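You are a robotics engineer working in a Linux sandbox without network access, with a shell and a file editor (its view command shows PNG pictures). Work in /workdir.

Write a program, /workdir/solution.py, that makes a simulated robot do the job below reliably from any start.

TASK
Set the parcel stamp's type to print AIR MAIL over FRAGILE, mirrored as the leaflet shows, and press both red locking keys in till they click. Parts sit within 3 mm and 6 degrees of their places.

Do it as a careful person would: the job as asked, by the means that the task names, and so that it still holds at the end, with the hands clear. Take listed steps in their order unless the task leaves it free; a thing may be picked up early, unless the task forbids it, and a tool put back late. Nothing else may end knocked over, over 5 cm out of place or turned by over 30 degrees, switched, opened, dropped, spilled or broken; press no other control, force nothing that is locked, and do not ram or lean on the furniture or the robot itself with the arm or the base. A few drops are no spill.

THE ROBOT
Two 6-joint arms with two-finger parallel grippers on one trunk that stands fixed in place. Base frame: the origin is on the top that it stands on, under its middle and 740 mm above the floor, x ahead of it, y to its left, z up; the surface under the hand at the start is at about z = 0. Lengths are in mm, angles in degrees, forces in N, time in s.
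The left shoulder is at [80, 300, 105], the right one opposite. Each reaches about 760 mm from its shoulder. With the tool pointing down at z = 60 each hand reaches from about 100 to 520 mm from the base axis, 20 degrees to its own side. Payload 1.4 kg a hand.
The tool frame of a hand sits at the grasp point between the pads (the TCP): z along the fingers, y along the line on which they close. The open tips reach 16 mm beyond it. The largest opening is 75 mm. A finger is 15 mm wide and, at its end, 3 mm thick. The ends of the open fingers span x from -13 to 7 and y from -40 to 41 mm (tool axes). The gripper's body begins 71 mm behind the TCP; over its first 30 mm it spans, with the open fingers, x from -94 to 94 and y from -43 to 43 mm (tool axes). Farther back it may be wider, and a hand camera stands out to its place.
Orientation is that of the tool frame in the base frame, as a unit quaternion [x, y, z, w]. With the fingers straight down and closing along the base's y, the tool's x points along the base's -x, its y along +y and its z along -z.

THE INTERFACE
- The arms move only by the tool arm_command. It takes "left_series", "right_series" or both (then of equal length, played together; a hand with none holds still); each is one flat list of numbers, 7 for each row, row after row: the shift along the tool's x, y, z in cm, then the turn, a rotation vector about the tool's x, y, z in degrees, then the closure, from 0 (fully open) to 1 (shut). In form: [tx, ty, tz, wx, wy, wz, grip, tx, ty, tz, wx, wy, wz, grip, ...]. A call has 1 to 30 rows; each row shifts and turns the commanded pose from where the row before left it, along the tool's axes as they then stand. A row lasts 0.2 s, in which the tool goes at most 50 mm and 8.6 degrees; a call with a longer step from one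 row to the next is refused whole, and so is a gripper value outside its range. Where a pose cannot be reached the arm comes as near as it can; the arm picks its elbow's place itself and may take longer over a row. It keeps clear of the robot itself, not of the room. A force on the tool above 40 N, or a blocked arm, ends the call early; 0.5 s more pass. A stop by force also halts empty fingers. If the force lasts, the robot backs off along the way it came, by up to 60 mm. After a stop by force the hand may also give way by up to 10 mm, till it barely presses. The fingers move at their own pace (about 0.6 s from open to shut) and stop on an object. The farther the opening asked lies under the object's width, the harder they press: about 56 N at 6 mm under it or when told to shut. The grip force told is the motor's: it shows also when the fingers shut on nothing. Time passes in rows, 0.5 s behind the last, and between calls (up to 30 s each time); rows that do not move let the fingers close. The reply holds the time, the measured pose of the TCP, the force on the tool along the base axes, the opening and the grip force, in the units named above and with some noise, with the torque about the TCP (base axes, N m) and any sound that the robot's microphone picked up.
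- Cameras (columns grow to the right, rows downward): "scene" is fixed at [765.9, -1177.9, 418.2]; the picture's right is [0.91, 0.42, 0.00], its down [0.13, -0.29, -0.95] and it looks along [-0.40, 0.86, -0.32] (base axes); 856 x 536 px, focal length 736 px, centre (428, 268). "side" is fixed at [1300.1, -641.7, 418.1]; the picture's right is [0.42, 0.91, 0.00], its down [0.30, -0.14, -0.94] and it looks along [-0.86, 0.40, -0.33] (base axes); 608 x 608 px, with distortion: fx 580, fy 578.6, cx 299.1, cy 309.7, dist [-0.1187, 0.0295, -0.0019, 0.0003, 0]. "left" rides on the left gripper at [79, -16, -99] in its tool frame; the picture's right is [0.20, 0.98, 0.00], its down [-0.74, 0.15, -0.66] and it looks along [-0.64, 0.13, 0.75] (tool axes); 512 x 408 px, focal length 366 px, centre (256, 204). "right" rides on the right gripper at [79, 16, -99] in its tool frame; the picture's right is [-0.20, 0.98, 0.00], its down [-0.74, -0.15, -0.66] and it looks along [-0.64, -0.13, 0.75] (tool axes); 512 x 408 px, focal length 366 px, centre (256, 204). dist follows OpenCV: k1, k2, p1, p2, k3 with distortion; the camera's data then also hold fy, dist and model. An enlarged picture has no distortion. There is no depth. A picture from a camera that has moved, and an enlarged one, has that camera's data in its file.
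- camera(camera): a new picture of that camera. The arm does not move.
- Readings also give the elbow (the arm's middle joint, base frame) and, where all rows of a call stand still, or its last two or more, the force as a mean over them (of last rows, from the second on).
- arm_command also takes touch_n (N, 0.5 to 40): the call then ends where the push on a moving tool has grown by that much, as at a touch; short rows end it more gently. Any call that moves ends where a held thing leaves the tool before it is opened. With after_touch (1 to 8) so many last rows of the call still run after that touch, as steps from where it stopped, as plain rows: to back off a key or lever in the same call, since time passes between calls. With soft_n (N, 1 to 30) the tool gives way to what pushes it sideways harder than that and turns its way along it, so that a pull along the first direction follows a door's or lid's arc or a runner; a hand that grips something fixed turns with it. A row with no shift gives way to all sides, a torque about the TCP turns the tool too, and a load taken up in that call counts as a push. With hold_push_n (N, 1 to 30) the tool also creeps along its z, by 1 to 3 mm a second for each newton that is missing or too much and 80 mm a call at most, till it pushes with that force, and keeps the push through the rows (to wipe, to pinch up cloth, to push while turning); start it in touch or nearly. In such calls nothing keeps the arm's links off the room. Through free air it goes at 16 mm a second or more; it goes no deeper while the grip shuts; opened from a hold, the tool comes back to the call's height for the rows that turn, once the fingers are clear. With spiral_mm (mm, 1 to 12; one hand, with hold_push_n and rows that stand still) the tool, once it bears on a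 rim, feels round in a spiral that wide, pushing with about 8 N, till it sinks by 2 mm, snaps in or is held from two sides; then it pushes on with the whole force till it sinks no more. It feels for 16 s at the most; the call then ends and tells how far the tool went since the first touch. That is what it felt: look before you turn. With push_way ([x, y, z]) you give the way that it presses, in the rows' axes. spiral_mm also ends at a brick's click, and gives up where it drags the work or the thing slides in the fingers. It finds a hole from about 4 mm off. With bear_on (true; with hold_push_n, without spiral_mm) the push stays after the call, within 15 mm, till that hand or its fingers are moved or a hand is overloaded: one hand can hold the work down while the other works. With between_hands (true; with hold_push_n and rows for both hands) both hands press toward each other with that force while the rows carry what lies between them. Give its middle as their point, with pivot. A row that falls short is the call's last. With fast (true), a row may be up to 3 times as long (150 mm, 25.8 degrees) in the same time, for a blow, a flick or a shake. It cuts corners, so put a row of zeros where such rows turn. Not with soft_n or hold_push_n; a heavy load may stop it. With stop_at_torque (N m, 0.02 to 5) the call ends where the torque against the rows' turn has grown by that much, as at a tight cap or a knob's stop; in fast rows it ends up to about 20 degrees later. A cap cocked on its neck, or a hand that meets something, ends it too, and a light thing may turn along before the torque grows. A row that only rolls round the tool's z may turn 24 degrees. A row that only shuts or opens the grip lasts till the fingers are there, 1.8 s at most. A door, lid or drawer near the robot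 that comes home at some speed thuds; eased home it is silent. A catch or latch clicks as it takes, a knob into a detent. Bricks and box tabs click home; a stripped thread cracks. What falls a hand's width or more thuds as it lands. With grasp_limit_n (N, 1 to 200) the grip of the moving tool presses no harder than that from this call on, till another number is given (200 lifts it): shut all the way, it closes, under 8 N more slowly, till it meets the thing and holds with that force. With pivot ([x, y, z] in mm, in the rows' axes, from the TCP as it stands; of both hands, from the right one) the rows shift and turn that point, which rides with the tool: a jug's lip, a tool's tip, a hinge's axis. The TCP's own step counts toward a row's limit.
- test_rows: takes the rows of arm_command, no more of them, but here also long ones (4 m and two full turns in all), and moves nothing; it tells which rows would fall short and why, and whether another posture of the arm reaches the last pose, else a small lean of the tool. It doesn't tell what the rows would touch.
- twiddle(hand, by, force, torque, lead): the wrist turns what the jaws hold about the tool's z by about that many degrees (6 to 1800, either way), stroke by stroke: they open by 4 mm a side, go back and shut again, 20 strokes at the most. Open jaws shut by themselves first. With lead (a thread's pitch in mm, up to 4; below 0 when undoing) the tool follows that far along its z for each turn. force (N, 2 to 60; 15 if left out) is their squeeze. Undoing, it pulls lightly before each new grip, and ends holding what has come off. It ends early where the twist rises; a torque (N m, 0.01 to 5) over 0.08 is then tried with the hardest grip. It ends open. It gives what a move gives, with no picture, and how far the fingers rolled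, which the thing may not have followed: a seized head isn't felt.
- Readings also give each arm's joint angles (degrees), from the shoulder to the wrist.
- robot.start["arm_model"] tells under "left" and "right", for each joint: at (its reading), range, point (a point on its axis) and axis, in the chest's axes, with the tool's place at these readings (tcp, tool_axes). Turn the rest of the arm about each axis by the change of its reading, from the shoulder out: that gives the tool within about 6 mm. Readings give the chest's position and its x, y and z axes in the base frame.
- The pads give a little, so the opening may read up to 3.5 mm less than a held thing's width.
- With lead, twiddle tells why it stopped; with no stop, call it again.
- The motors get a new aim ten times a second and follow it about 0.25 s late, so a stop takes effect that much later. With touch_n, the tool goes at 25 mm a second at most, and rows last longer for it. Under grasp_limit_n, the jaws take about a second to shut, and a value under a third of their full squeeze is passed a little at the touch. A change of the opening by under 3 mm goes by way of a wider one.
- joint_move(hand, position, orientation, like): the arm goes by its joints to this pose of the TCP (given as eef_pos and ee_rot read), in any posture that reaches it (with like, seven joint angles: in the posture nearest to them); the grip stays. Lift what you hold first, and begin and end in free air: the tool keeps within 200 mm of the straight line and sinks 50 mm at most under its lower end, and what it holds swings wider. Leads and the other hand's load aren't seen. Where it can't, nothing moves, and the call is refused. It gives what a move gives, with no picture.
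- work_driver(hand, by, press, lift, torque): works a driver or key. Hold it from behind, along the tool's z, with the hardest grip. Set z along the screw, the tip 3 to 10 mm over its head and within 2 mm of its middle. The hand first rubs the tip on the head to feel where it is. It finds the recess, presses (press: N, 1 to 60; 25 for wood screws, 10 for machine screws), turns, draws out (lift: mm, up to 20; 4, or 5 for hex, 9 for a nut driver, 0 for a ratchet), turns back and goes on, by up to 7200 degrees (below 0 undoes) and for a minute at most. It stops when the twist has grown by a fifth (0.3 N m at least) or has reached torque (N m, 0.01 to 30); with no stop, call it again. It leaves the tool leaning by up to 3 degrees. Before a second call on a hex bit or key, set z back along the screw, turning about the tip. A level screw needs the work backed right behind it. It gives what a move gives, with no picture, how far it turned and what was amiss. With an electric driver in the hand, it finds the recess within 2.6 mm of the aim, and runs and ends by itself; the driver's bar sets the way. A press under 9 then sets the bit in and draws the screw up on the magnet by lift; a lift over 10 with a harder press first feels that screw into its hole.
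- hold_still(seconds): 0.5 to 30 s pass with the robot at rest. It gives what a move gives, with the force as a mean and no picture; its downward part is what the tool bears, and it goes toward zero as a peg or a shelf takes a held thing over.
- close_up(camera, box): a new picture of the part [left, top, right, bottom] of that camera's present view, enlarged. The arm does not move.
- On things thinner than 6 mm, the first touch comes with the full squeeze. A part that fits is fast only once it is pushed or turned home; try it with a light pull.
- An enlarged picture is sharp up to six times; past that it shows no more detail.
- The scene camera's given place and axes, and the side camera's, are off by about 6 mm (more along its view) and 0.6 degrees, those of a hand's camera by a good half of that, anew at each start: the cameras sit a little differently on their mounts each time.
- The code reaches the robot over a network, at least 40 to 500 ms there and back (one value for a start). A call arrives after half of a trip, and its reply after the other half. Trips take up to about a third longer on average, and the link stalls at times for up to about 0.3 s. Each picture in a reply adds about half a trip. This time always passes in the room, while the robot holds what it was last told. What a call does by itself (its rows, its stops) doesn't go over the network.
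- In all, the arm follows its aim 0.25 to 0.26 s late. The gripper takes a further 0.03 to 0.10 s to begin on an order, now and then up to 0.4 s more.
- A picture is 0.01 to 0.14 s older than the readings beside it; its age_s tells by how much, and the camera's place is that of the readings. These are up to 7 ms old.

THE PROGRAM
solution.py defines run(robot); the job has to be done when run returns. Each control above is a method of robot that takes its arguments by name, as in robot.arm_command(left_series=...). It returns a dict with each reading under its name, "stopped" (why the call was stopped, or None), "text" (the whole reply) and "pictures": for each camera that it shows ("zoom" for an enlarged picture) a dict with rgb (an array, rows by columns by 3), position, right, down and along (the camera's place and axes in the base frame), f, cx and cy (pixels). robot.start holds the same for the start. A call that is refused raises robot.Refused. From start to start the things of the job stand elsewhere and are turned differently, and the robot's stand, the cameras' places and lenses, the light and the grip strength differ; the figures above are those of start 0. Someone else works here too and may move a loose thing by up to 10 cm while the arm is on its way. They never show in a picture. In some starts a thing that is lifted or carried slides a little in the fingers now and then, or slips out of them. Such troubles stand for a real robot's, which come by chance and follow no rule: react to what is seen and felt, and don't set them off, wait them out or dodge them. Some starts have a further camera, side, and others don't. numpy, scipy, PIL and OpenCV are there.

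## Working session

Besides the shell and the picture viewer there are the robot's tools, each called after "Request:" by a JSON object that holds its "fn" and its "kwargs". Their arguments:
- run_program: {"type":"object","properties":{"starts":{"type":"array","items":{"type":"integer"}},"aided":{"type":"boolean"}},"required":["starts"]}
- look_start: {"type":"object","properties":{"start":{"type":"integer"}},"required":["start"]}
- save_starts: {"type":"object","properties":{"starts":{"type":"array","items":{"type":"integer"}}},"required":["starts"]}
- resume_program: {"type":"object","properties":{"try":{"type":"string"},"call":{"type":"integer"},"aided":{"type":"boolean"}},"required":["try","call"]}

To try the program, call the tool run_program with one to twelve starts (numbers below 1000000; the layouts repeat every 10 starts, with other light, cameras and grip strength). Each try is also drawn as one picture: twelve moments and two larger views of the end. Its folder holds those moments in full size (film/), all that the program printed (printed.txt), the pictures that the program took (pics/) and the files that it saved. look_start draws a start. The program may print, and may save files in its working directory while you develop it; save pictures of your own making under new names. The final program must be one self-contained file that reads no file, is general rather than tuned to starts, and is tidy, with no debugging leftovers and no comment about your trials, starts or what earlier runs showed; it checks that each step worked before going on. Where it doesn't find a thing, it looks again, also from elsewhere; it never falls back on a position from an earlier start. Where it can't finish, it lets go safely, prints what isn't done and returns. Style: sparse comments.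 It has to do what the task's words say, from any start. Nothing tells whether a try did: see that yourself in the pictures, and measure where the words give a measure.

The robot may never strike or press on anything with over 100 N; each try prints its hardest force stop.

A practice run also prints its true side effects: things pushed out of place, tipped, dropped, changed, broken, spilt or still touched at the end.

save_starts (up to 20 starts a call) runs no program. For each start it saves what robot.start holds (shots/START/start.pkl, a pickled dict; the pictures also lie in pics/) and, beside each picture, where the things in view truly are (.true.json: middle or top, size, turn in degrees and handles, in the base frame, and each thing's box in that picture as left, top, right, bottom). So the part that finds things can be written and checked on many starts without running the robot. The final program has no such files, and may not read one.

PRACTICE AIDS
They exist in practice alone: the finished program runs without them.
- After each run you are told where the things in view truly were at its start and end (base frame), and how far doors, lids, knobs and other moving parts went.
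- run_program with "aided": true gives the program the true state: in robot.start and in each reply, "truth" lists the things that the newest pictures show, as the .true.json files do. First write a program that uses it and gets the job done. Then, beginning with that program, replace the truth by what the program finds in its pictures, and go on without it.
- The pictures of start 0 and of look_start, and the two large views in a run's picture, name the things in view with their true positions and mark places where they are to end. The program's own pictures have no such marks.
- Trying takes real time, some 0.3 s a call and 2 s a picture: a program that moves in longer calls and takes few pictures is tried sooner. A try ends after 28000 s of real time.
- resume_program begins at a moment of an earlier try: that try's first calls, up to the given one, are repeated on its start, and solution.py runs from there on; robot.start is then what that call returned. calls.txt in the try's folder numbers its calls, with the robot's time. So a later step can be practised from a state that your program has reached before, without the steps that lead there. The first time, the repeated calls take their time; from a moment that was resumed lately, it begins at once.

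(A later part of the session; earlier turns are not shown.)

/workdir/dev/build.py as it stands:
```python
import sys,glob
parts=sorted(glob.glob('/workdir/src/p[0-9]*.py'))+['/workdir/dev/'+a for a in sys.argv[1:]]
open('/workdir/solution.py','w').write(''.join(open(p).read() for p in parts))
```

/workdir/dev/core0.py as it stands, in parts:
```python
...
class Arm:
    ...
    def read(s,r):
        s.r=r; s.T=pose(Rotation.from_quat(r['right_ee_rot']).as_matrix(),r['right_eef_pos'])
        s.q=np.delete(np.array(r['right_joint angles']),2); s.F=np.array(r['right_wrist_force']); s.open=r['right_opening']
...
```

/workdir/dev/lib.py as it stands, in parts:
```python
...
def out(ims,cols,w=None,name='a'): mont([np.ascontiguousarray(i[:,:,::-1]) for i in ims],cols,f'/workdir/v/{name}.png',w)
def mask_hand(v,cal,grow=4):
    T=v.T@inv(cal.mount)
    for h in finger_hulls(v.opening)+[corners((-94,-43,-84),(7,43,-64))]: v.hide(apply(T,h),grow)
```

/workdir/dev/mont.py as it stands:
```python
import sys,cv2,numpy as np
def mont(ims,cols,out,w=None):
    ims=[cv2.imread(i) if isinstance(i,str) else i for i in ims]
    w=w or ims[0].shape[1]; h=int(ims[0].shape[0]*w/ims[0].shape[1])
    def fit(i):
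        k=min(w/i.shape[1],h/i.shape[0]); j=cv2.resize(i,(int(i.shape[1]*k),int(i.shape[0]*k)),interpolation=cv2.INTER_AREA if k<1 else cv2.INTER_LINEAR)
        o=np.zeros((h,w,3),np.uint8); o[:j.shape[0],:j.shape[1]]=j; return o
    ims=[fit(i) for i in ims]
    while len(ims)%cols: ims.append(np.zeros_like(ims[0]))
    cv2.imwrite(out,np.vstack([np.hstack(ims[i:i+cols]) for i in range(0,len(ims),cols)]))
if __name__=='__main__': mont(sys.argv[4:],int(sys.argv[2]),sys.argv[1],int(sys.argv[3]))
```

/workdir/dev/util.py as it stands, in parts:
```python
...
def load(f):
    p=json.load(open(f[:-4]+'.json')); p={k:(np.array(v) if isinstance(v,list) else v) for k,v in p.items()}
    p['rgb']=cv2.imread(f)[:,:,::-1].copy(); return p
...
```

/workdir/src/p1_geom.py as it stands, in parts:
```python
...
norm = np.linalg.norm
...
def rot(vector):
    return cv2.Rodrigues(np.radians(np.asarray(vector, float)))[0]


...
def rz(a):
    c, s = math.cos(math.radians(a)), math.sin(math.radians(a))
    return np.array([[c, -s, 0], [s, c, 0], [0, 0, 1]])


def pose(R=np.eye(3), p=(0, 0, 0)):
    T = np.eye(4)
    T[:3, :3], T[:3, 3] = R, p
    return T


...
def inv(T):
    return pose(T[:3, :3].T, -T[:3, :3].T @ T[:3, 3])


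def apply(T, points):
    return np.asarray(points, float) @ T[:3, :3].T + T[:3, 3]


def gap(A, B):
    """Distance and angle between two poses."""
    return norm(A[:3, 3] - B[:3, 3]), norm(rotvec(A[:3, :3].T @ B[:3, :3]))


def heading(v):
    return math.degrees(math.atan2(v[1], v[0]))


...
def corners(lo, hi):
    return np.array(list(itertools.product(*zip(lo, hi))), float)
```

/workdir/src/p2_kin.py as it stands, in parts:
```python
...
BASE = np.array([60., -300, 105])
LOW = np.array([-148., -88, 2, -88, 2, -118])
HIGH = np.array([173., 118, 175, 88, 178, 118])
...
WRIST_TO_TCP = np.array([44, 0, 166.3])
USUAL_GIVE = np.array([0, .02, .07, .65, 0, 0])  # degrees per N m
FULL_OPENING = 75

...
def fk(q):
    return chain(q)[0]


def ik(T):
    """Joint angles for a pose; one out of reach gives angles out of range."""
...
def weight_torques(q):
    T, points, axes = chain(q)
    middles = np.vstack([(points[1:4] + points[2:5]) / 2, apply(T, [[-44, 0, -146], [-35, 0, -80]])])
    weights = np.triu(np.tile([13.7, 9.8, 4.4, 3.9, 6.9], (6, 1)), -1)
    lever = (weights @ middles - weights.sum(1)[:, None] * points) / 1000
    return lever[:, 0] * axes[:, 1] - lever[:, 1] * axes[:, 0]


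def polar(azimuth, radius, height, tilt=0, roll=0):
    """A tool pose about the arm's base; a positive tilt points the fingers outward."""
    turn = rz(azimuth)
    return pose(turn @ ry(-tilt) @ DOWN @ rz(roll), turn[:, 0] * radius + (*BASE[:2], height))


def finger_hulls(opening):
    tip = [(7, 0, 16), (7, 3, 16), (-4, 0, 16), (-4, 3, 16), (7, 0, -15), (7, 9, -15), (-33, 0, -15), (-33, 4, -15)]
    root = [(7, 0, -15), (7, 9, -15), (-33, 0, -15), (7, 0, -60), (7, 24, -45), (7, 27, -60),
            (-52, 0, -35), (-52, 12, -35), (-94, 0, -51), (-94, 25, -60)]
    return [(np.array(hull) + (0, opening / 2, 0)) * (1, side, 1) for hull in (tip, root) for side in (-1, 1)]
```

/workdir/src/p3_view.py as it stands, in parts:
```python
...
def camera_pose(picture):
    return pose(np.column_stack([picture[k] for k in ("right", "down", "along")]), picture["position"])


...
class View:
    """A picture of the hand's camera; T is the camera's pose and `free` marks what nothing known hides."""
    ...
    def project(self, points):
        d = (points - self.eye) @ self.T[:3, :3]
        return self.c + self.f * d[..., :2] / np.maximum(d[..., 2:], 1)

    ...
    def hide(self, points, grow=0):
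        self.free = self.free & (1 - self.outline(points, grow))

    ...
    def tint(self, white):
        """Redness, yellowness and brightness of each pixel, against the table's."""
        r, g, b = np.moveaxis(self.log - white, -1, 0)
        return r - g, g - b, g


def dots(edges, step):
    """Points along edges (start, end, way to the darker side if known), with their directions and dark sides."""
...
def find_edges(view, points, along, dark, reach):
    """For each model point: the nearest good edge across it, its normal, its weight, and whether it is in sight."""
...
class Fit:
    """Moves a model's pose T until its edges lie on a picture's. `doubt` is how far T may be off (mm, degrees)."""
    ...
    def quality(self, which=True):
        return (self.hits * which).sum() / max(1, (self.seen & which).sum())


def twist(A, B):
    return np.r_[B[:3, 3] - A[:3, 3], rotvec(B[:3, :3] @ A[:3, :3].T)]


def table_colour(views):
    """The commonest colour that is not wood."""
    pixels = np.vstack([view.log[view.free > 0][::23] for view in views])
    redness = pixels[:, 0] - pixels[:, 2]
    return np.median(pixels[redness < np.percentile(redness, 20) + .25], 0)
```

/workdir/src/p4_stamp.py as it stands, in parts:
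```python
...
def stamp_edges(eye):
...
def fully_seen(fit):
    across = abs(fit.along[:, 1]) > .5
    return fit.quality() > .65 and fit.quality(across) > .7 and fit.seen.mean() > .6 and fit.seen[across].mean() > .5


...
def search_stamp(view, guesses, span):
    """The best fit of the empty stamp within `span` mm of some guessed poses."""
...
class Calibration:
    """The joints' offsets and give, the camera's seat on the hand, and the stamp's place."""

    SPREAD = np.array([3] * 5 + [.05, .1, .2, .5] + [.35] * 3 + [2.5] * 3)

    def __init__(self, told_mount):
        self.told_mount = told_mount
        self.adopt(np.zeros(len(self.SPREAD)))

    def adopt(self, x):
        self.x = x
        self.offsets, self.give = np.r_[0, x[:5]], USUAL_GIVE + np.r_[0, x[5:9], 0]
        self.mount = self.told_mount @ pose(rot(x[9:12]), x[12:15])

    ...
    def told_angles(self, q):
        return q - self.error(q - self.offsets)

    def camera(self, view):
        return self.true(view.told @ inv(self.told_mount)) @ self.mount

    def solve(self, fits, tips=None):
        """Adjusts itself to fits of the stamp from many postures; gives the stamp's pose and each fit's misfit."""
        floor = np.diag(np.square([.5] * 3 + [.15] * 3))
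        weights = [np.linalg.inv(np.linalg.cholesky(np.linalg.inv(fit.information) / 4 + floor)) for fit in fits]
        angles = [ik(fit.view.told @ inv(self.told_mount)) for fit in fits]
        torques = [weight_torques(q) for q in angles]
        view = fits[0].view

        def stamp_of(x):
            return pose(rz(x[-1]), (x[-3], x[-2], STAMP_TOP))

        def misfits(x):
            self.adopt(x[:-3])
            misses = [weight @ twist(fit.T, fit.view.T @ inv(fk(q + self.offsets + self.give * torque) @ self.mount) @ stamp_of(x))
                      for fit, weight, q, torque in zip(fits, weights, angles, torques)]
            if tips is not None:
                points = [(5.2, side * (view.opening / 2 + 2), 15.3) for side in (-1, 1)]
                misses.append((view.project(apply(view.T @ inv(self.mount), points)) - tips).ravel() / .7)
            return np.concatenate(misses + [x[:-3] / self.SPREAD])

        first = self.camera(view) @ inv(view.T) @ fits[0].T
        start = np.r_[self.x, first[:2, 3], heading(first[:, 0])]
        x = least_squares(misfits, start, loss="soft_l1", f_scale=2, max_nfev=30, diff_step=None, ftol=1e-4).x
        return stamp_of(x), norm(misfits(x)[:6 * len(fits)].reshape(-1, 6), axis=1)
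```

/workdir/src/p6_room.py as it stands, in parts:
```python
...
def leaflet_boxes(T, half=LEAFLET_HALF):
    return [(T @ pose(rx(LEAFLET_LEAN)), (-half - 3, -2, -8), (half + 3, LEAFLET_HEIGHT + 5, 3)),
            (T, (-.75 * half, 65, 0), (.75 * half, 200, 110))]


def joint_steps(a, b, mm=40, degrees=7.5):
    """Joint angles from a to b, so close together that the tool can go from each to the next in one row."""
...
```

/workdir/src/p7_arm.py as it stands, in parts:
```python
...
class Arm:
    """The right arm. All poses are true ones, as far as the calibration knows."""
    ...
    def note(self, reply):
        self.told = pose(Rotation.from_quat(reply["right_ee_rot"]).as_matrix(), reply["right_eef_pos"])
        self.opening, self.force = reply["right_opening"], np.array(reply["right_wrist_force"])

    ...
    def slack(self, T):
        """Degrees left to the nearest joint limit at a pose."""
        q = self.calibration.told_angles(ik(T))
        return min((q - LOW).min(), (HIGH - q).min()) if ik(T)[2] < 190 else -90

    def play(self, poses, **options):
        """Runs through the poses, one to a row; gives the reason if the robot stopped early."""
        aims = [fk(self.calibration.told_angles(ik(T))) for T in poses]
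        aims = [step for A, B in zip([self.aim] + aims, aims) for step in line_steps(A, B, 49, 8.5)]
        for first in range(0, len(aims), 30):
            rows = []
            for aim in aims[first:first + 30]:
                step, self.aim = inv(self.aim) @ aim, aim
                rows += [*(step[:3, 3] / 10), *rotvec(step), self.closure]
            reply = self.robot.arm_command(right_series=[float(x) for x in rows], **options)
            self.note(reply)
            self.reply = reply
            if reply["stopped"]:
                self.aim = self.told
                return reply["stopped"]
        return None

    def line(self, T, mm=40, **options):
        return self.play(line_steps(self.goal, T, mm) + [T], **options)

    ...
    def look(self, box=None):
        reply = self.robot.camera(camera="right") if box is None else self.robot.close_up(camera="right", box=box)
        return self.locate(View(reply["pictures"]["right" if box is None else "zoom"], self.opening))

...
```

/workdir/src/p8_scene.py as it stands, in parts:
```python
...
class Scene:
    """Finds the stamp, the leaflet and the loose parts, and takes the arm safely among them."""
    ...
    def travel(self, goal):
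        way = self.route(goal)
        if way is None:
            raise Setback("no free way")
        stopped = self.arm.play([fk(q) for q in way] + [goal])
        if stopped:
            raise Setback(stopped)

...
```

```bash
cd /workdir/dev; cat >> lib.py <<'E'
def loadrun(run):
    L=pickle.load(open(run+'/log.pkl','rb')); F=[f for f in sorted(glob.glob(run+'/pics/*.png')) if '/000_' not in f]
    assert len(F)==len(L['log']),(len(F),len(L['log']))
    for e,f in zip(L['log'],F): e['file']=f
    return L
def mkview(e,T=None):
    v=View(load(e['file']),e['open']); v.T=e['T'] if T is None else T; v.hand=v.T@inv(e['T'])@e['hand']
    for hull in finger_hulls(v.opening)+[corners((-94,-43,-84),(7,43,-64))]: v.hide(apply(v.hand,hull),3*v.f/366)
    return v
E
cat > t_cal2.py <<'E'
from lib import *
res={}
for s in (22,25,29):
    L=loadrun(f'../runs/012_start{s}'); st=pickle.load(open(f'../shots/{s%10}/start.pkl','rb'))
    tm=L['mount']@inv(pose(rot(L['x'][9:12]),L['x'][12:15])); cal=Calibration(tm); cal.adopt(L['x']); fits=[]
    for e in L['log']:
        if e['tag']!='cal': continue
        v=View(load(e['file']),75); v.T=cal.camera(v); mask_hand(v,cal); f=search_stamp(v,[L['stamp']],4)
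        if fully_seen(f): f.view=None; fits.append((f.T,f.information,v.T,v.told,ik(v.told@inv(tm)),f.quality()))
    res[s]=(fits,tm,L['stamp'],L['x'])
pickle.dump(res,open('/tmp/fits2.pkl','wb'))
E
python3 t_cal2.py; cat > t_cal3.py <<'E'
from lib import *
res=pickle.load(open('/tmp/fits2.pkl','rb'))
def solve(fits,tm,S0,use):
    tq=[weight_torques(f[4]) for f in fits]; floor=np.diag(np.square([.5]*3+[.15]*3))
    Ws=[np.linalg.inv(np.linalg.cholesky(np.linalg.inv(f[1])/4+floor)) for f in fits]
    prev=[fits[0][4]]+[f[4] for f in fits[:-1]]
    z=1e-3; sig=np.r_[[.35]*3,[2.5]*3,z,[3]*5,np.array([z,.1,.2,1,2,2])*(1 if 'c' in use else z),[.5 if 'b' in use else z]*6,[.5 if 'h' in use else z]*6,[.03 if 'g' in use else z*z]*6,[.02 if 's' in use else z*z],[3 if 'z' in use else z]]
    def r(x,raw=False):
        S=pose(rz(x[2]),[x[0],x[1],76+x[40]]); o=[]
        for (T,H,Cv,told,q,_),t,W,p in zip(fits,tq,Ws,prev):
            dq=x[9:15]+x[15:21]*t+x[21:27]*np.tanh(t/.05)+x[27:33]*np.tanh((q-p)/2)+x[33:39]*(q-[0,0,90,45,90,0])
            C=fk(q+dq)@tm@pose(rot(x[3:6]),x[6:9]); M=inv(C)@S; M[:3,3]*=1+x[39]; e=twist(T,Cv@M); o.append(e if raw else W@e)
        return np.array(o) if raw else np.r_[np.concatenate(o),x[3:]/sig]
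    x=np.zeros(41); x[:2]=S0[:2,3]; x[2]=heading(S0[:,0])
    q=least_squares(r,x,loss='soft_l1',f_scale=2,max_nfev=40,x_scale=np.r_[1,1,1,sig]); return q.x,r(q.x,True),q.cost
for s,(fits,tm,S0,x0) in res.items():
    for use in ('','c','b','h','g','s','z','cbhgsz'):
        x,e,c=solve(fits,tm,S0,use); print(s,len(fits),use,round(c),np.sqrt((e**2).mean(0)),{'':x[9:15],'c':x[15:21],'b':x[21:27],'h':x[27:33],'g':x[33:39]*100,'s':x[39]*100,'z':x[40]}.get(use,''))
    print(x[9:39].reshape(5,6)*np.array([1,1,1,1,100])[:,None],x[39:]*100,x[3:9])
E
OMP_NUM_THREADS=1 python3 t_cal3.py
```

```text
22 14  102 [1.41 0.56 1.61 0.46 0.51 0.33] [-0.   -0.52  0.29 -4.3   0.44 -0.99]
22 14 c 98 [1.47 0.6  1.56 0.46 0.51 0.32] [ 0.   -0.04  0.2  -0.24 -0.35 -0.52]
22 14 b 101 [1.4  0.56 1.62 0.46 0.51 0.33] [-0.   -0.01  0.01 -0.03  0.03 -0.04]
22 14 h 98 [1.38 0.48 1.55 0.48 0.51 0.31] [-0.1   0.05  0.12  0.05 -0.09  0.04]
22 14 g 97 [1.4  0.59 1.54 0.46 0.5  0.33] [ 0.04 -0.51  0.35 -0.4   0.3   0.06]
22 14 s 101 [1.37 0.55 1.59 0.46 0.51 0.32] 0.7800632375413871
22 14 z 101 [1.44 0.57 1.58 0.46 0.51 0.33] -1.7538887649040789
22 14 cbhgsz 84 [1.37 0.52 1.52 0.39 0.49 0.31] 
[[-0.   -0.01 -0.24 -2.79  0.33 -1.04]
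 [-0.   -0.04 -0.1  -0.58 -0.53 -0.13]
 [-0.   -0.   -0.01  0.04  0.36 -0.06]
 [-0.08  0.1   0.11  0.06 -0.2   0.04]
 [ 0.08 -1.   -0.46 -2.11  1.36 -0.05]] [  0.75 318.64] [-0.2   0.05 -0.09  2.04 -1.35 -4.94]
25 16  114 [1.41 0.57 1.88 0.61 0.54 0.3 ] [-0.   -0.21  0.53  1.24 -1.13  0.04]
25 16 c 107 [1.47 0.59 1.81 0.59 0.6  0.28] [ 0.   -0.03  0.08 -0.05 -0.52  1.81]
25 16 b 109 [1.54 0.49 1.91 0.63 0.59 0.27] [-0.   -0.    0.01  0.13 -0.02  0.18]
25 16 h 110 [1.36 0.54 1.91 0.62 0.55 0.3 ] [ 0.06  0.05  0.05 -0.03  0.02 -0.01]
25 16 g 101 [1.37 0.53 1.82 0.57 0.6  0.27] [-0.09 -0.28  0.99  1.3   0.9  -0.13]
25 16 s 109 [1.36 0.57 1.86 0.61 0.54 0.29] 1.3468963580439692
25 16 z 111 [1.38 0.49 1.9  0.62 0.54 0.29] 3.3946264707268026
25 16 cbhgsz 91 [1.38 0.39 1.79 0.57 0.6  0.25] 
[[ 0.    0.04 -0.48  1.55 -1.17  0.2 ]
 [-0.   -0.01  0.08 -0.26  1.2  -0.02]
 [ 0.    0.   -0.01  0.07  0.05  0.05]
 [ 0.01 -0.04 -0.05 -0.06 -0.1   0.01]
 [-0.26 -0.36 -0.07  0.37  2.62 -0.07]] [  0.96 511.03] [ 0.3   0.16  0.13 -0.07  0.02 -5.26]
29 12  101 [0.66 1.09 0.88 0.63 0.59 0.34] [-0.   -0.24 -0.78 -4.25  0.21 -0.29]
29 12 c 98 [0.55 1.1  0.85 0.63 0.63 0.34] [-0.    0.02  0.01  0.15 -0.69 -0.59]
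29 12 b 92 [0.48 1.05 0.96 0.57 0.58 0.35] [-0.    0.16 -0.01  0.22  0.05 -0.02]
29 12 h 94 [0.73 0.94 0.85 0.64 0.5  0.35] [-0.04  0.09  0.13 -0.   -0.09 -0.05]
29 12 g 98 [0.62 1.03 0.89 0.62 0.64 0.31] [ 0.24  0.59  0.59  0.01  0.78 -0.06]
29 12 s 100 [0.68 1.14 0.86 0.64 0.59 0.35] -1.1243557865072302
29 12 z 99 [0.54 1.13 0.88 0.62 0.6  0.34] 3.3550896826745418
29 12 cbhgsz 68 [0.37 0.68 0.83 0.53 0.43 0.33] 
[[-0.    0.69 -2.46 -4.02  0.6   0.57]
 [-0.   -0.01 -0.06 -0.84 -1.64 -0.43]
 [-0.    0.16 -0.06  0.5   0.18 -0.57]
 [-0.12  0.06  0.22  0.15 -0.15 -0.08]
 [-0.2  -0.38  2.68 -0.46  0.14 -0.25]] [ -3.58 -28.85] [ 0.61 -0.27 -0.01 -4.49  0.28  1.99]
```

```bash
cd /workdir/dev; cat > t_dims.py <<'E'
from lib import *
import collections
acc=collections.defaultdict(list)
for s in (22,25,29):
    L=loadrun(f'../runs/012_start{s}'); tm=L['mount']@inv(pose(rot(L['x'][9:12]),L['x'][12:15])); cal=Calibration(tm); cal.adopt(L['x'])
    for e in L['log']:
        if e['tag']!='cal': continue
        v=View(load(e['file']),75); v.T=cal.camera(v); mask_hand(v,cal)
        f=Fit(v,L['stamp'],stamp_edges,(6,4,3,2,2),4,[2,2,.7,.15,.15,1])
        if not fully_seen(f): continue
        eye=apply(inv(f.T),v.eye); E=stamp_edges(eye)
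        for a,b,dk in E:
            P,D,K=dots(np.array([[a,b,dk]]),3); R=f.T[:3,:3]; X=apply(f.T,P)
            uv,n,w,seen=find_edges(v,X,D@R.T,K@R.T,2.5)
            ax=1 if abs(D[0,0])>.5 else 0; sg=np.sign(a[ax]); o=np.eye(3)[ax]*sg
            g=((v.project(X+R@o)-v.project(X))*n).sum(1); r=((uv-v.project(X))*n).sum(1)/g
            if (w>.5).sum()>3:
                out_=dk if dk.any() and a[2]==0 else (o if a[2]==0 else -dk)
                slope=(eye-(a+b)/2)@out_/eye[2]
                acc[('xy'[ax],round(abs(a[ax]),1),a[2],'facing' if slope>.1 else 'away' if slope<-.1 else 'steep')].append(np.median(r[w>.5]))
for k in sorted(acc): print(k,len(acc[k]),round(np.median(acc[k]),2),round(np.std(acc[k]),2))
E
python3 t_dims.py
```

```text
('x', np.float64(64.4), np.float64(-8.0), 'facing') 35 0.52 0.49
('x', np.float64(64.4), np.float64(0.0), 'away') 18 -0.03 0.22
('x', np.float64(64.4), np.float64(0.0), 'facing') 41 -0.27 0.34
('x', np.float64(64.4), np.float64(0.0), 'steep') 4 0.4 0.42
('x', np.float64(72.6), np.float64(-8.0), 'facing') 41 0.37 0.36
('x', np.float64(72.6), np.float64(0.0), 'away') 10 -0.11 0.17
('x', np.float64(72.6), np.float64(0.0), 'facing') 47 -0.16 0.37
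('x', np.float64(72.6), np.float64(0.0), 'steep') 5 0.18 0.29
('x', np.float64(85.3), np.float64(0.0), 'away') 51 0.15 0.27
('x', np.float64(85.3), np.float64(0.0), 'facing') 16 0.04 0.1
('x', np.float64(85.3), np.float64(0.0), 'steep') 6 0.21 0.49
('y', np.float64(9.6), np.float64(-8.0), 'facing') 30 -0.54 0.21
('y', np.float64(9.6), np.float64(0.0), 'away') 40 -0.38 0.42
('y', np.float64(9.6), np.float64(0.0), 'facing') 35 -0.15 0.42
('y', np.float64(9.6), np.float64(0.0), 'steep') 7 -1.38 0.25
('y', np.float64(30.4), np.float64(-8.0), 'facing') 39 0.05 0.14
('y', np.float64(30.4), np.float64(0.0), 'away') 30 0.42 0.53
('y', np.float64(30.4), np.float64(0.0), 'facing') 42 -0.42 0.3
('y', np.float64(30.4), np.float64(0.0), 'steep') 10 0.36 0.15
('y', np.float64(40.0), np.float64(0.0), 'away') 44 0.06 0.12
('y', np.float64(40.0), np.float64(0.0), 'facing') 30 0.02 0.15
('y', np.float64(40.0), np.float64(0.0), 'steep') 8 -0.05 0.1
```

```bash
cd /workdir/dev; python3 - <<'E'
from lib import *
ims=[]
for s in (22,25,29):
    L=loadrun(f'../runs/012_start{s}')
    for e in L['log']:
        if isinstance(e['tag'],dict):
            im=load(e['file'])['rgb']; im=np.clip(im*(150/np.exp(L['white'])),0,255).astype(np.uint8)
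            cv2.putText(im,e['tag']['name'][:9],(5,30),0,1,(255,255,0),2); ims.append(im)
print(len(ims)); out(ims,8,240)
E
```

```text
33
```

View /workdir/v/a.png

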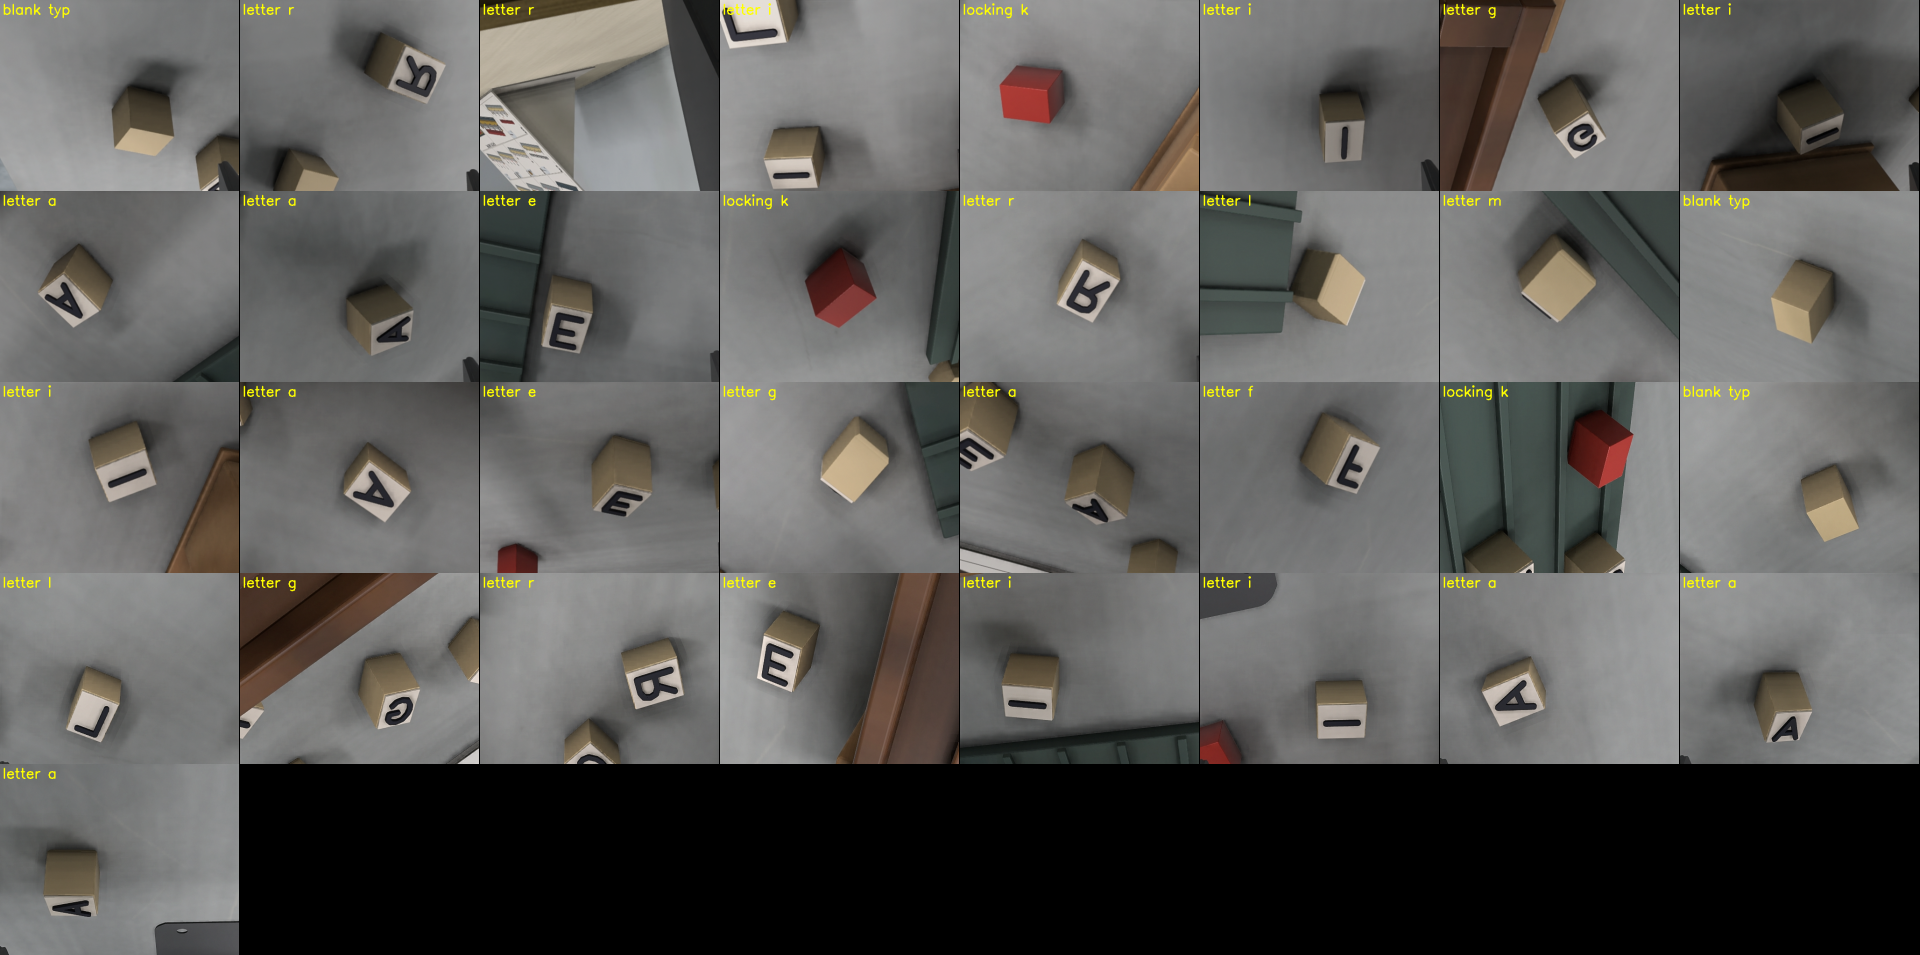

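```bash
cd /workdir/dev; python3 - <<'E'
from lib import *
L=loadrun('../runs/012_start22')
Z=[e for e in L['log'] if isinstance(e['tag'],dict)]
e=Z[2]; print(e['file'],e['tag']['centre'],e['hand'][:3,3],ik(e['hand'])); v=mkview(e); print(v.project(np.array(e['tag']['centre'])),v.f,v.c)
E
sed -n 44,56p ../runs/012_start22/calls.txt | cut -c1-330
```

```text
../runs/012_start22/pics/070_zoom.png [763.0, -520.0, 12.0] [ 623.8  -482.09   37.68] [-18.77  68.54  20.14  61.13  89.09   8.34]
[246.26 173.83] 1478.9 [ 11.3 108.3]
44 112.1 s camera
45 115.1 s camera
46 120.9 s arm_command
47 121.2 s camera
48 121.7 s close_up
49 125.4 s arm_command
50 125.7 s camera
51 126.1 s close_up
52 130.1 s arm_command
53 130.4 s camera
54 130.9 s close_up
55 135.3 s arm_command
56 135.6 s camera
```

```bash
cd /workdir/runs/012_start22; ls pics/*.png | xargs -n1 basename | tr '\n' ' ' | cut -c1-900; cat pics/069_right.json pics/070_zoom.json; python3 ../../dev/mont.py ../../v/a.png 2 512 pics/069_right.png pics/070_zoom.png
```

```text
000_left.png 000_right.png 000_scene.png 000_side.png 005_right.png 007_right.png 010_right.png 013_right.png 015_right.png 018_right.png 020_right.png 023_right.png 026_right.png 029_right.png 032_right.png 035_right.png 037_right.png 040_right.png 042_right.png 045_right.png 047_right.png 051_right.png 053_right.png 056_right.png 058_right.png 059_scene.png 061_right.png 063_zoom.png 065_right.png 066_zoom.png 069_right.png 070_zoom.png 072_right.png 073_zoom.png 076_right.png 077_zoom.png 079_right.png 080_zoom.png 083_right.png 084_zoom.png 086_right.png 087_zoom.png 090_right.png 091_zoom.png 093_right.png 094_zoom.png 097_right.png 098_zoom.png 
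{"position": [510.5, -412.6, 81.6], "right": [0.6053, 0.7774, 0.171], "down": [0.2528, -0.3914, 0.8848], "along": [0.7547, -0.4924, -0.4335], "f": 365.7, "cx": 256.0, "cy": 204.0, "age_s": 0.104}{"position": [511.4, -412.8, 83.8], "right": [0.6032, 0.7782, 0.1748], "down": [0.243, -0.3879, 0.8891], "along": [0.7597, -0.4938, -0.4231], "f": 1478.9, "cx": 11.8, "cy": 108.8, "age_s": 0.116}
```

View /workdir/v/a.png

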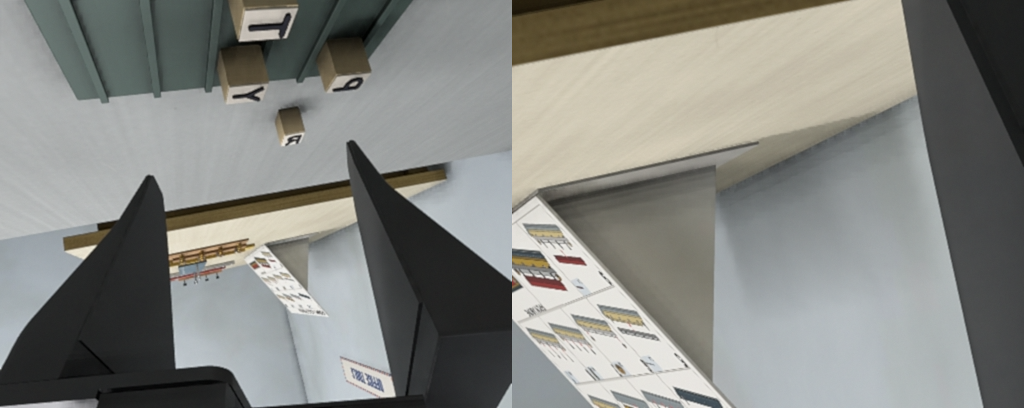

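```bash
cd /workdir/dev; python3 - <<'E'
from lib import *
for s in (22,25,29):
    L=loadrun(f'../runs/012_start{s}'); tm=L['mount']@inv(pose(rot(L['x'][9:12]),L['x'][12:15]))
    for w,e in zip(L['log'],L['log'][1:]):
        if not isinstance(e['tag'],dict): continue
        v=mkview(w); c=np.array(e['tag']['centre']); r,y,l=v.tint(L['white'])
        m=(((y>.16)&(r<.2))|(r>.6)).astype(np.uint8)&v.free; n,lab,st,ce=cv2.connectedComponentsWithStats(m); ce=ce[1:][st[1:,4]>60]; p=v.project(c)
        d=ce[norm(ce-p,axis=1).argmin()]-p; q=ik(w['told']@inv(tm))
        if q[2]<75: print(s,e['tag']['name'][:9],q.round(),p.round(),d.round(),np.round(gap(w['told'],e['told']),1))
E
grep -n "arm_model" -r ../shots/0/*.txt 2>/dev/null | head -2; python3 -c "
import pickle; s=pickle.load(open('../shots/2/start.pkl','rb')); print(s['arm_model']['right'])" | cut -c1-1200
```

```text
22 letter r  [-19.  70.  19.  66.  89.  10.] [316. 227.] [-59. -22.] [2.4 0.7]
25 locking k [-29.  34.  74.  41.  90.  18.] [252.  91.] [-1.  4.] [0.5 0.1]
25 letter m  [-24.  37.  55.  75.  90.  56.] [251.  87.] [-1. -5.] [0. 0.]
25 blank typ [  3.  48.  54.  37.  93. -56.] [251.  87.] [2. 9.] [0. 0.]
25 letter a  [ 22.  44.  54.  82.  91. -55.] [252.  89.] [ 13. -10.] [0.1 0. ]
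{'at': [0.21, 24.87, 0.0, 72.67, 82.67, 89.83, 0.48], 'range': [[-148.0, 173.0], [-88.0, 118.0], [0.0, 0.0], [2.0, 175.0], [-88.0, 88.0], [2.0, 178.0], [-118.0, 118.0]], 'point': [[60.0, -300.0, -40.9], [80.0, -299.9, 0.0], [80.0, -299.9, 0.0], [191.0, -299.5, 239.6], [441.8, -298.6, 266.9], [481.0, -298.5, 192.8], [441.4, -298.5, 157.6]], 'axis': [[0.0, 0.0, 1.0], [-0.0036, 1.0, 0.0], [0.0, 0.0, 0.0], [-0.0036, 1.0, 0.0], [-0.0036, 1.0, 0.0], [-1.0, -0.0036, 0.0035], [-0.0035, 0.003, -1.0]], 'slides': [False, False, False, False, False, False, False], 'tcp': [396.9, -297.9, 26.8], 'tool_axes': [[-1.0, 0.0047, 0.0035], [0.0047, 1.0, 0.003], [-0.0035, 0.003, -1.0]]}
```

View /workdir/runs/012_start22/film.png

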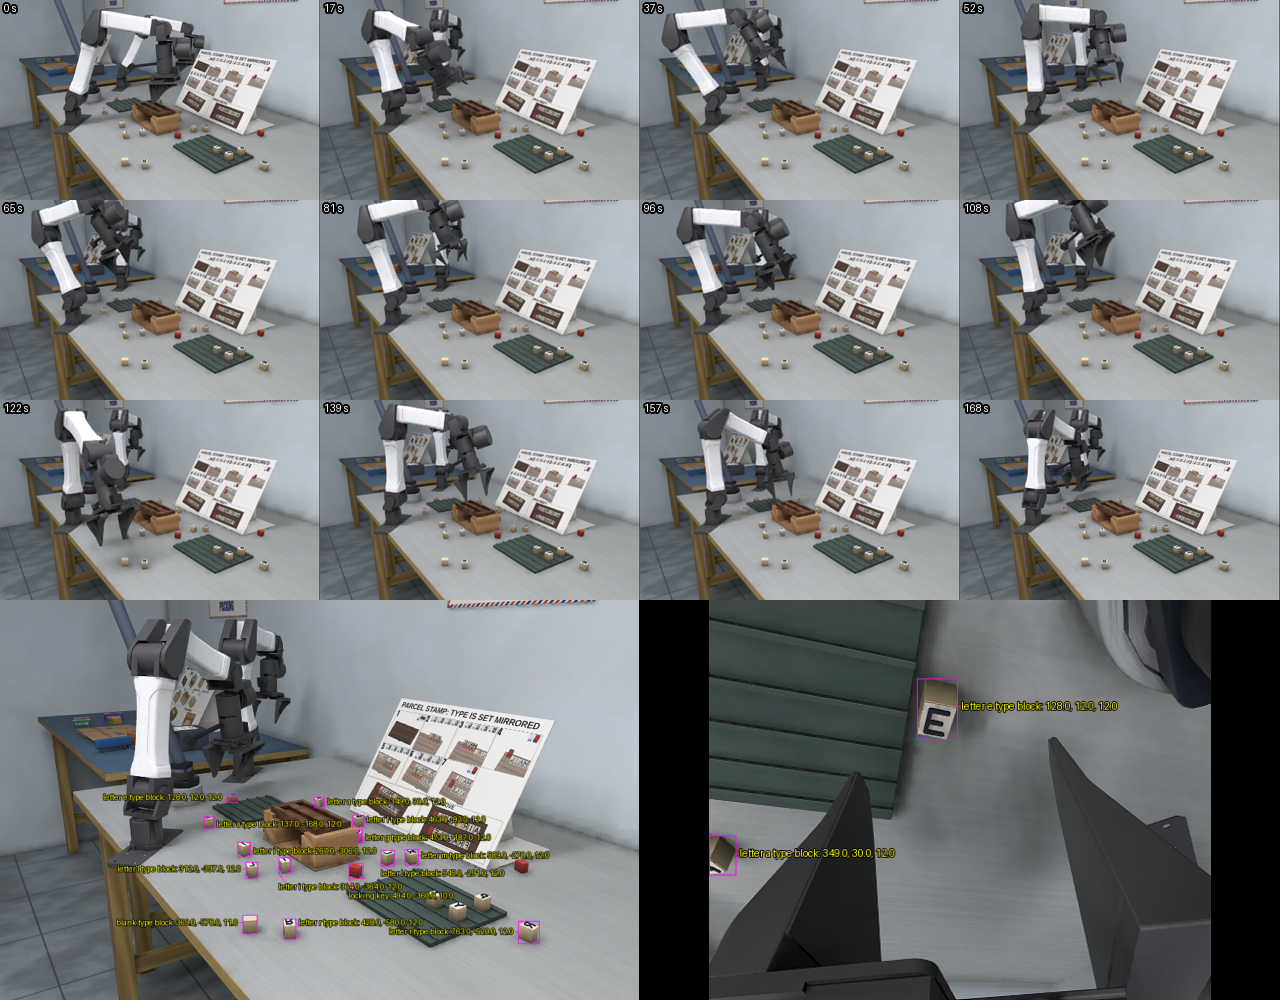

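```bash
cd /workdir/src; python3 - <<'E'
import re
s=open('p2_kin.py').read()
s=s.replace("USUAL_GIVE = np.array([0, .02, .07, .65, 0, 0])  # degrees per N m\n","")
s=re.sub(r"def weight_torques.*?\n\n\n","",s,flags=re.S)
s=s.replace("LOW = np.array([-148., -88, 2, -88, 2, -118])","LOW = np.array([-148., -88, 17, -88, 2, -118])  # the elbow is straight at 13.8")
open('p2_kin.py','w').write(s)
s=open('p4_stamp.py').read()
s=s.replace("The joints' offsets and give,","The joints' offsets,").replace("[3] * 5 + [.05, .1, .2, .5] + [.35] * 3","[3] * 5 + [.35] * 3")
a=s.index("        self.x = x\n"); b=s.index("    def camera(self, view):")
s=s[:a]+"""        self.x, self.offsets = x, np.r_[0, x[:5]]
        self.mount = self.told_mount @ pose(rot(x[5:8]), x[8:11])

    def true(self, told):
        return fk(ik(told) + self.offsets)

"""+s[b:]
s=s.replace("        torques = [weight_torques(q) for q in angles]\n","").replace(" + self.give * torque","").replace("for fit, weight, q, torque in zip(fits, weights, angles, torques)","for fit, weight, q in zip(fits, weights, angles)").replace(", diff_step=None","")
open('p4_stamp.py','w').write(s)
s=open('p7_arm.py').read()
s=s.replace("""        q = self.calibration.told_angles(ik(T))
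        return min((q - LOW).min(), (HIGH - q).min()) if ik(T)[2] < 190 else -90
""","""        q = ik(T)
        told = q - self.calibration.offsets
        return min((told - LOW).min(), (HIGH - told).min(), q[2] - LOW[2])
""").replace("fk(self.calibration.told_angles(ik(T)))","fk(ik(T) - self.calibration.offsets)")
open('p7_arm.py','w').write(s)
E
cd ../dev; cat > e8.py <<'E'

def run(robot):
    arm=Arm(robot); sc=Scene(arm); arm.calibration.adopt(np.array([-.52,.29,-4.3,.44,-.99,-.16,-.26,0,3.18,-1.69,-5.65]))
    sc.stamp=pose(rz(-45.3),(403,-253.7,76)); sc.leaflet=leaflet_boxes(pose(rz(-45.8),(597,-145,0)))
    arm.line(polar(0,300,170,5)); sc.travel(polar(-18,300,190,20)); white=table_colour([arm.look()]); c=np.array([763.,-520,12])
    for q3,pitch in ((70,-35),(50,-35),(40,-35),(32,-35),(26,-35),(22,-35),(19,-35),(22,-50),(30,-50)):
        for q2 in np.arange(90,20,-.5):
            q=np.array([-18,q2,q3,pitch+180-q2-q3,90,0])
            if fk(q)[2,3]>(75 if pitch>-40 else 110): break
        arm.play([fk(u) for u in joint_steps(ik(arm.goal),q)]+[fk(q)])
        for k in range(2):
            if k: arm.note(robot.hold_still(seconds=2))
            v=arm.look(); r,y,l=v.tint(white); m=((y>.16)&(r<.2)).astype(np.uint8)&v.free; n,lab,st,ce=cv2.connectedComponentsWithStats(m); ce=ce[1:][st[1:,4]>60]; p=v.project(c)
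            print(q.round(),(ik(arm.T)-q).round(1),(np.delete(arm.reply['right_joint angles'],2)+arm.calibration.offsets-q).round(1),arm.force.round(),p.round(),(ce[norm(ce-p,axis=1).argmin()]-p).round())
E
python3 build.py e8.py
```

```text
(no output)
```

Request:
{"fn": "run_program", "kwargs": {"starts": [22], "aided": true}}

```text
start 22: the program ran to its end; ended at 52 s after 39 calls; force stops 0; side effects: none; picture: runs/013_start22/film.png
truly, at the start (base frame, mm): letter a type block middle [349.0, 30.0, 12.0], turned 157.0 degrees; letter a type block middle [334.0, -106.0, 12.0], turned 34.0 degrees; letter a type block middle [137.0, -168.0, 12.0], turned -65.0 degrees; letter i type block middle [267.0, -306.0, 12.0], turned -128.0 degrees; letter i type block middle [278.0, -172.0, 12.0], turned 158.0 degrees; letter i type block middle [364.0, -364.0, 12.0], turned 33.0 degrees; letter r type block middle [763.0, -520.0, 12.0], turned 51.0 degrees; letter r type block middle [428.0, -580.0, 12.0], turned -161.0 degrees; blank type block middle [369.0, -578.0, 11.0], turned -72.0 degrees; letter m type block middle [589.0, -278.0, 12.0], turned -148.0 degrees; letter l type block middle [312.0, -397.0, 12.0], turned 35.0 degrees; letter l type block middle [545.0, -291.0, 12.0], turned -41.0 degrees; letter f type block middle [463.0, -92.0, 12.0], turned -50.0 degrees; letter g type block middle [473.0, -187.0, 12.0], turned -91.0 degrees; letter e type block middle [128.0, 12.0, 12.0], turned -47.0 degrees; locking key middle [494.0, -360.0, 10.0], turned -108.0 degrees
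truly, at the end (base frame, mm): letter a type block middle [349.0, 30.0, 12.0], turned 157.0 degrees; letter a type block middle [334.0, -106.0, 12.0], turned 34.0 degrees; letter a type block middle [137.0, -168.0, 12.0], turned -65.0 degrees; letter i type block middle [267.0, -306.0, 12.0], turned -128.0 degrees; letter i type block middle [278.0, -172.0, 12.0], turned 158.0 degrees; letter i type block middle [364.0, -364.0, 12.0], turned 33.0 degrees; letter r type block middle [763.0, -520.0, 12.0], turned 51.0 degrees; letter r type block middle [428.0, -580.0, 12.0], turned -161.0 degrees; blank type block middle [369.0, -578.0, 11.0], turned -72.0 degrees; letter m type block middle [589.0, -278.0, 12.0], turned -148.0 degrees; letter l type block middle [312.0, -397.0, 12.0], turned 35.0 degrees; letter l type block middle [545.0, -291.0, 12.0], turned -41.0 degrees; letter f type block middle [463.0, -92.0, 12.0], turned -50.0 degrees; letter g type block middle [473.0, -187.0, 12.0], turned -91.0 degrees; letter e type block middle [128.0, 12.0, 12.0], turned -47.0 degrees; locking key middle [494.0, -360.0, 10.0], turned -108.0 degrees
[-18.  38.  70.  38.  90.   0.] [ 0.1  0.1 -0.4  0.3  0.1 -0.2] [ 0.1  0.2 -0.5  0.5  0.  -0.2] [-2.  0.  1.] [289. 182.] [4. 5.]
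[-18.  38.  70.  38.  90.   0.] [ 0.1  0.2 -0.6  0.5  0.1 -0.2] [ 0.1  0.2 -0.5  0.5  0.  -0.2] [-2.  0.  1.] [288. 184.] [4. 5.]
[-18.  49.  50.  46.  90.   0.] [ 0.1  0.  -0.5  0.   0.1 -0.1] [ 0.1  0.1 -0.5  0.1  0.  -0.3] [-0.  0.  1.] [284. 164.] [5. 6.]
[-18.  49.  50.  46.  90.   0.] [ 0.1 -0.  -0.4 -0.1  0.1 -0.1] [ 0.1  0.1 -0.5  0.1  0.  -0.3] [-1.  0.  0.] [284. 164.] [5. 6.]
[-18.  54.  40.  50.  90.   0.] [ 0.1 -0.6  0.8 -0.6  0.1 -0.2] [ 0.1 -0.4  0.5 -0.5  0.  -0.3] [ 1. -1.  3.] [283. 160.] [5. 7.]
[-18.  54.  40.  50.  90.   0.] [ 0.1 -0.5  0.7 -0.5  0.1 -0.2] [ 0.1 -0.4  0.5 -0.5  0.  -0.3] [1. 1. 1.] [283. 160.] [5. 8.]
[-18.  58.  32.  54.  90.   0.] [ 0.1  0.  -0.6  0.4  0.  -0.2] [ 0.1  0.1 -0.7  0.5  0.  -0.3] [ 4. -1.  2.] [283. 158.] [ 5. 11.]
[-18.  58.  32.  54.  90.   0.] [ 0.1  0.2 -0.6  0.6  0.1 -0.2] [ 0.1  0.1 -0.7  0.5  0.  -0.3] [ 3. -2.  2.] [283. 159.] [ 5. 11.]
[-18.  62.  26.  57.  90.   0.] [ 0.1  0.6 -0.7  1.3 -0.  -0.3] [ 0.1  0.5 -0.5  1.2  0.  -0.3] [ 9. -4.  2.] [284. 166.] [ 3. -5.]
[-18.  62.  26.  57.  90.   0.] [ 0.1  0.6 -0.7  1.   0.1 -0.2] [ 0.1  0.5 -0.5  1.2  0.  -0.3] [ 8. -3.  0.] [284. 169.] [ 6. 16.]
[-18.  64.  22.  59.  90.   0.] [ 0.1  0.3 -0.4  0.8  0.  -0.2] [ 0.1  0.4 -0.6  0.9  0.  -0.3] [ 8. -2.  0.] [283. 164.] [5. 9.]
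[-18.  64.  22.  59.  90.   0.] [ 0.1  0.1  0.2  0.2 -0.  -0.3] [ 0.1  0.4 -0.6  0.9  0.  -0.3] [ 2. -0. -1.] [283. 165.] [ 7. 19.]
[-18.  66.  19.  60.  90.   0.] [ 0.1 -0.2  0.6  0.1  0.  -0.3] [ 0.1 -0.5  1.3 -0.3  0.  -0.3] [ 4. -1.  0.] [283. 163.] [ 7. 19.]
[-18.  66.  19.  60.  90.   0.] [ 0.1 -0.4  1.  -0.1  0.  -0.3] [ 0.1 -0.5  1.3 -0.3  0.  -0.3] [ 4. -1.  0.] [283. 163.] [ 7. 19.]
[-18.  64.  22.  44.  90.   0.] [ 0.1 -1.7  2.9 -2.5 -0.  -0.4] [ 0.1 -2.   3.5 -2.8  0.  -0.4] [-9.  3. -2.] [256.  18.] [-24. -13.]
[-18.  64.  22.  44.  90.   0.] [ 0.1 -1.5  2.7 -1.9 -0.1 -0.3] [ 0.1 -2.   3.5 -2.8  0.  -0.4] [-7.  2. -1.] [255.  13.] [11. 23.]
[-18.  60.  30.  40.  90.   0.] [ 0.1 -0.6  1.  -1.1 -0.  -0.3] [ 0.1 -0.6  1.1 -1.2  0.  -0.4] [-12.   4.  -3.] [256.  20.] [12. 32.]
[-18.  60.  30.  40.  90.   0.] [ 0.1 -0.3  0.2 -0.7 -0.1 -0.4] [ 0.1 -0.6  1.1 -1.2  0.  -0.4] [-9.  3. -2.] [254.  15.] [10. 17.]
```

```bash
cd /workdir/dev; python3 - <<'E'
from lib import *
F=sorted(glob.glob('../runs/013_start22/pics/*right.png'))[2:]
ims=[]
for a,b in zip(F[::2],F[1::2]):
    A,B=load(a),load(b); g=lambda p:p['rgb'][:125,:,1].astype(np.float32)
    d=cv2.phaseCorrelate(g(A),g(B),cv2.createHanningWindow((512,125),cv2.CV_32F))
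    print(a[-13:],np.round(d[0],1),round(d[1],2),np.round(gap(camera_pose(A),camera_pose(B)),2),A['age_s'],B['age_s'])
    ims+=[A['rgb'][:260],B['rgb'][:260]]
out(ims[6:],4,400)
E
```

```text
006_right.png [-0.7  2.1] 0.74 [1.09 0.1 ] 0.106 0.109
011_right.png [0.  1.5] 0.91 [0.22 0.05] 0.099 0.123
016_right.png [0.1 1.8] 0.97 [0.33 0.06] 0.107 0.107
021_right.png [0.  1.2] 0.96 [0.22 0.04] 0.111 0.114
025_right.png [ 4.6 36.9] 0.14 [1.13 0.23] 0.123 0.092
030_right.png [ 6.  13.3] 0.23 [0.85 0.03] 0.114 0.09
035_right.png [-0.1  0.5] 0.95 [0.1  0.01] 0.109 0.098
040_right.png [ -3.8 -21.1] 0.55 [1.57 0.26] 0.105 0.098
045_right.png [ -3.2 -18.4] 0.63 [1.53 0.3 ] 0.119 0.102
```

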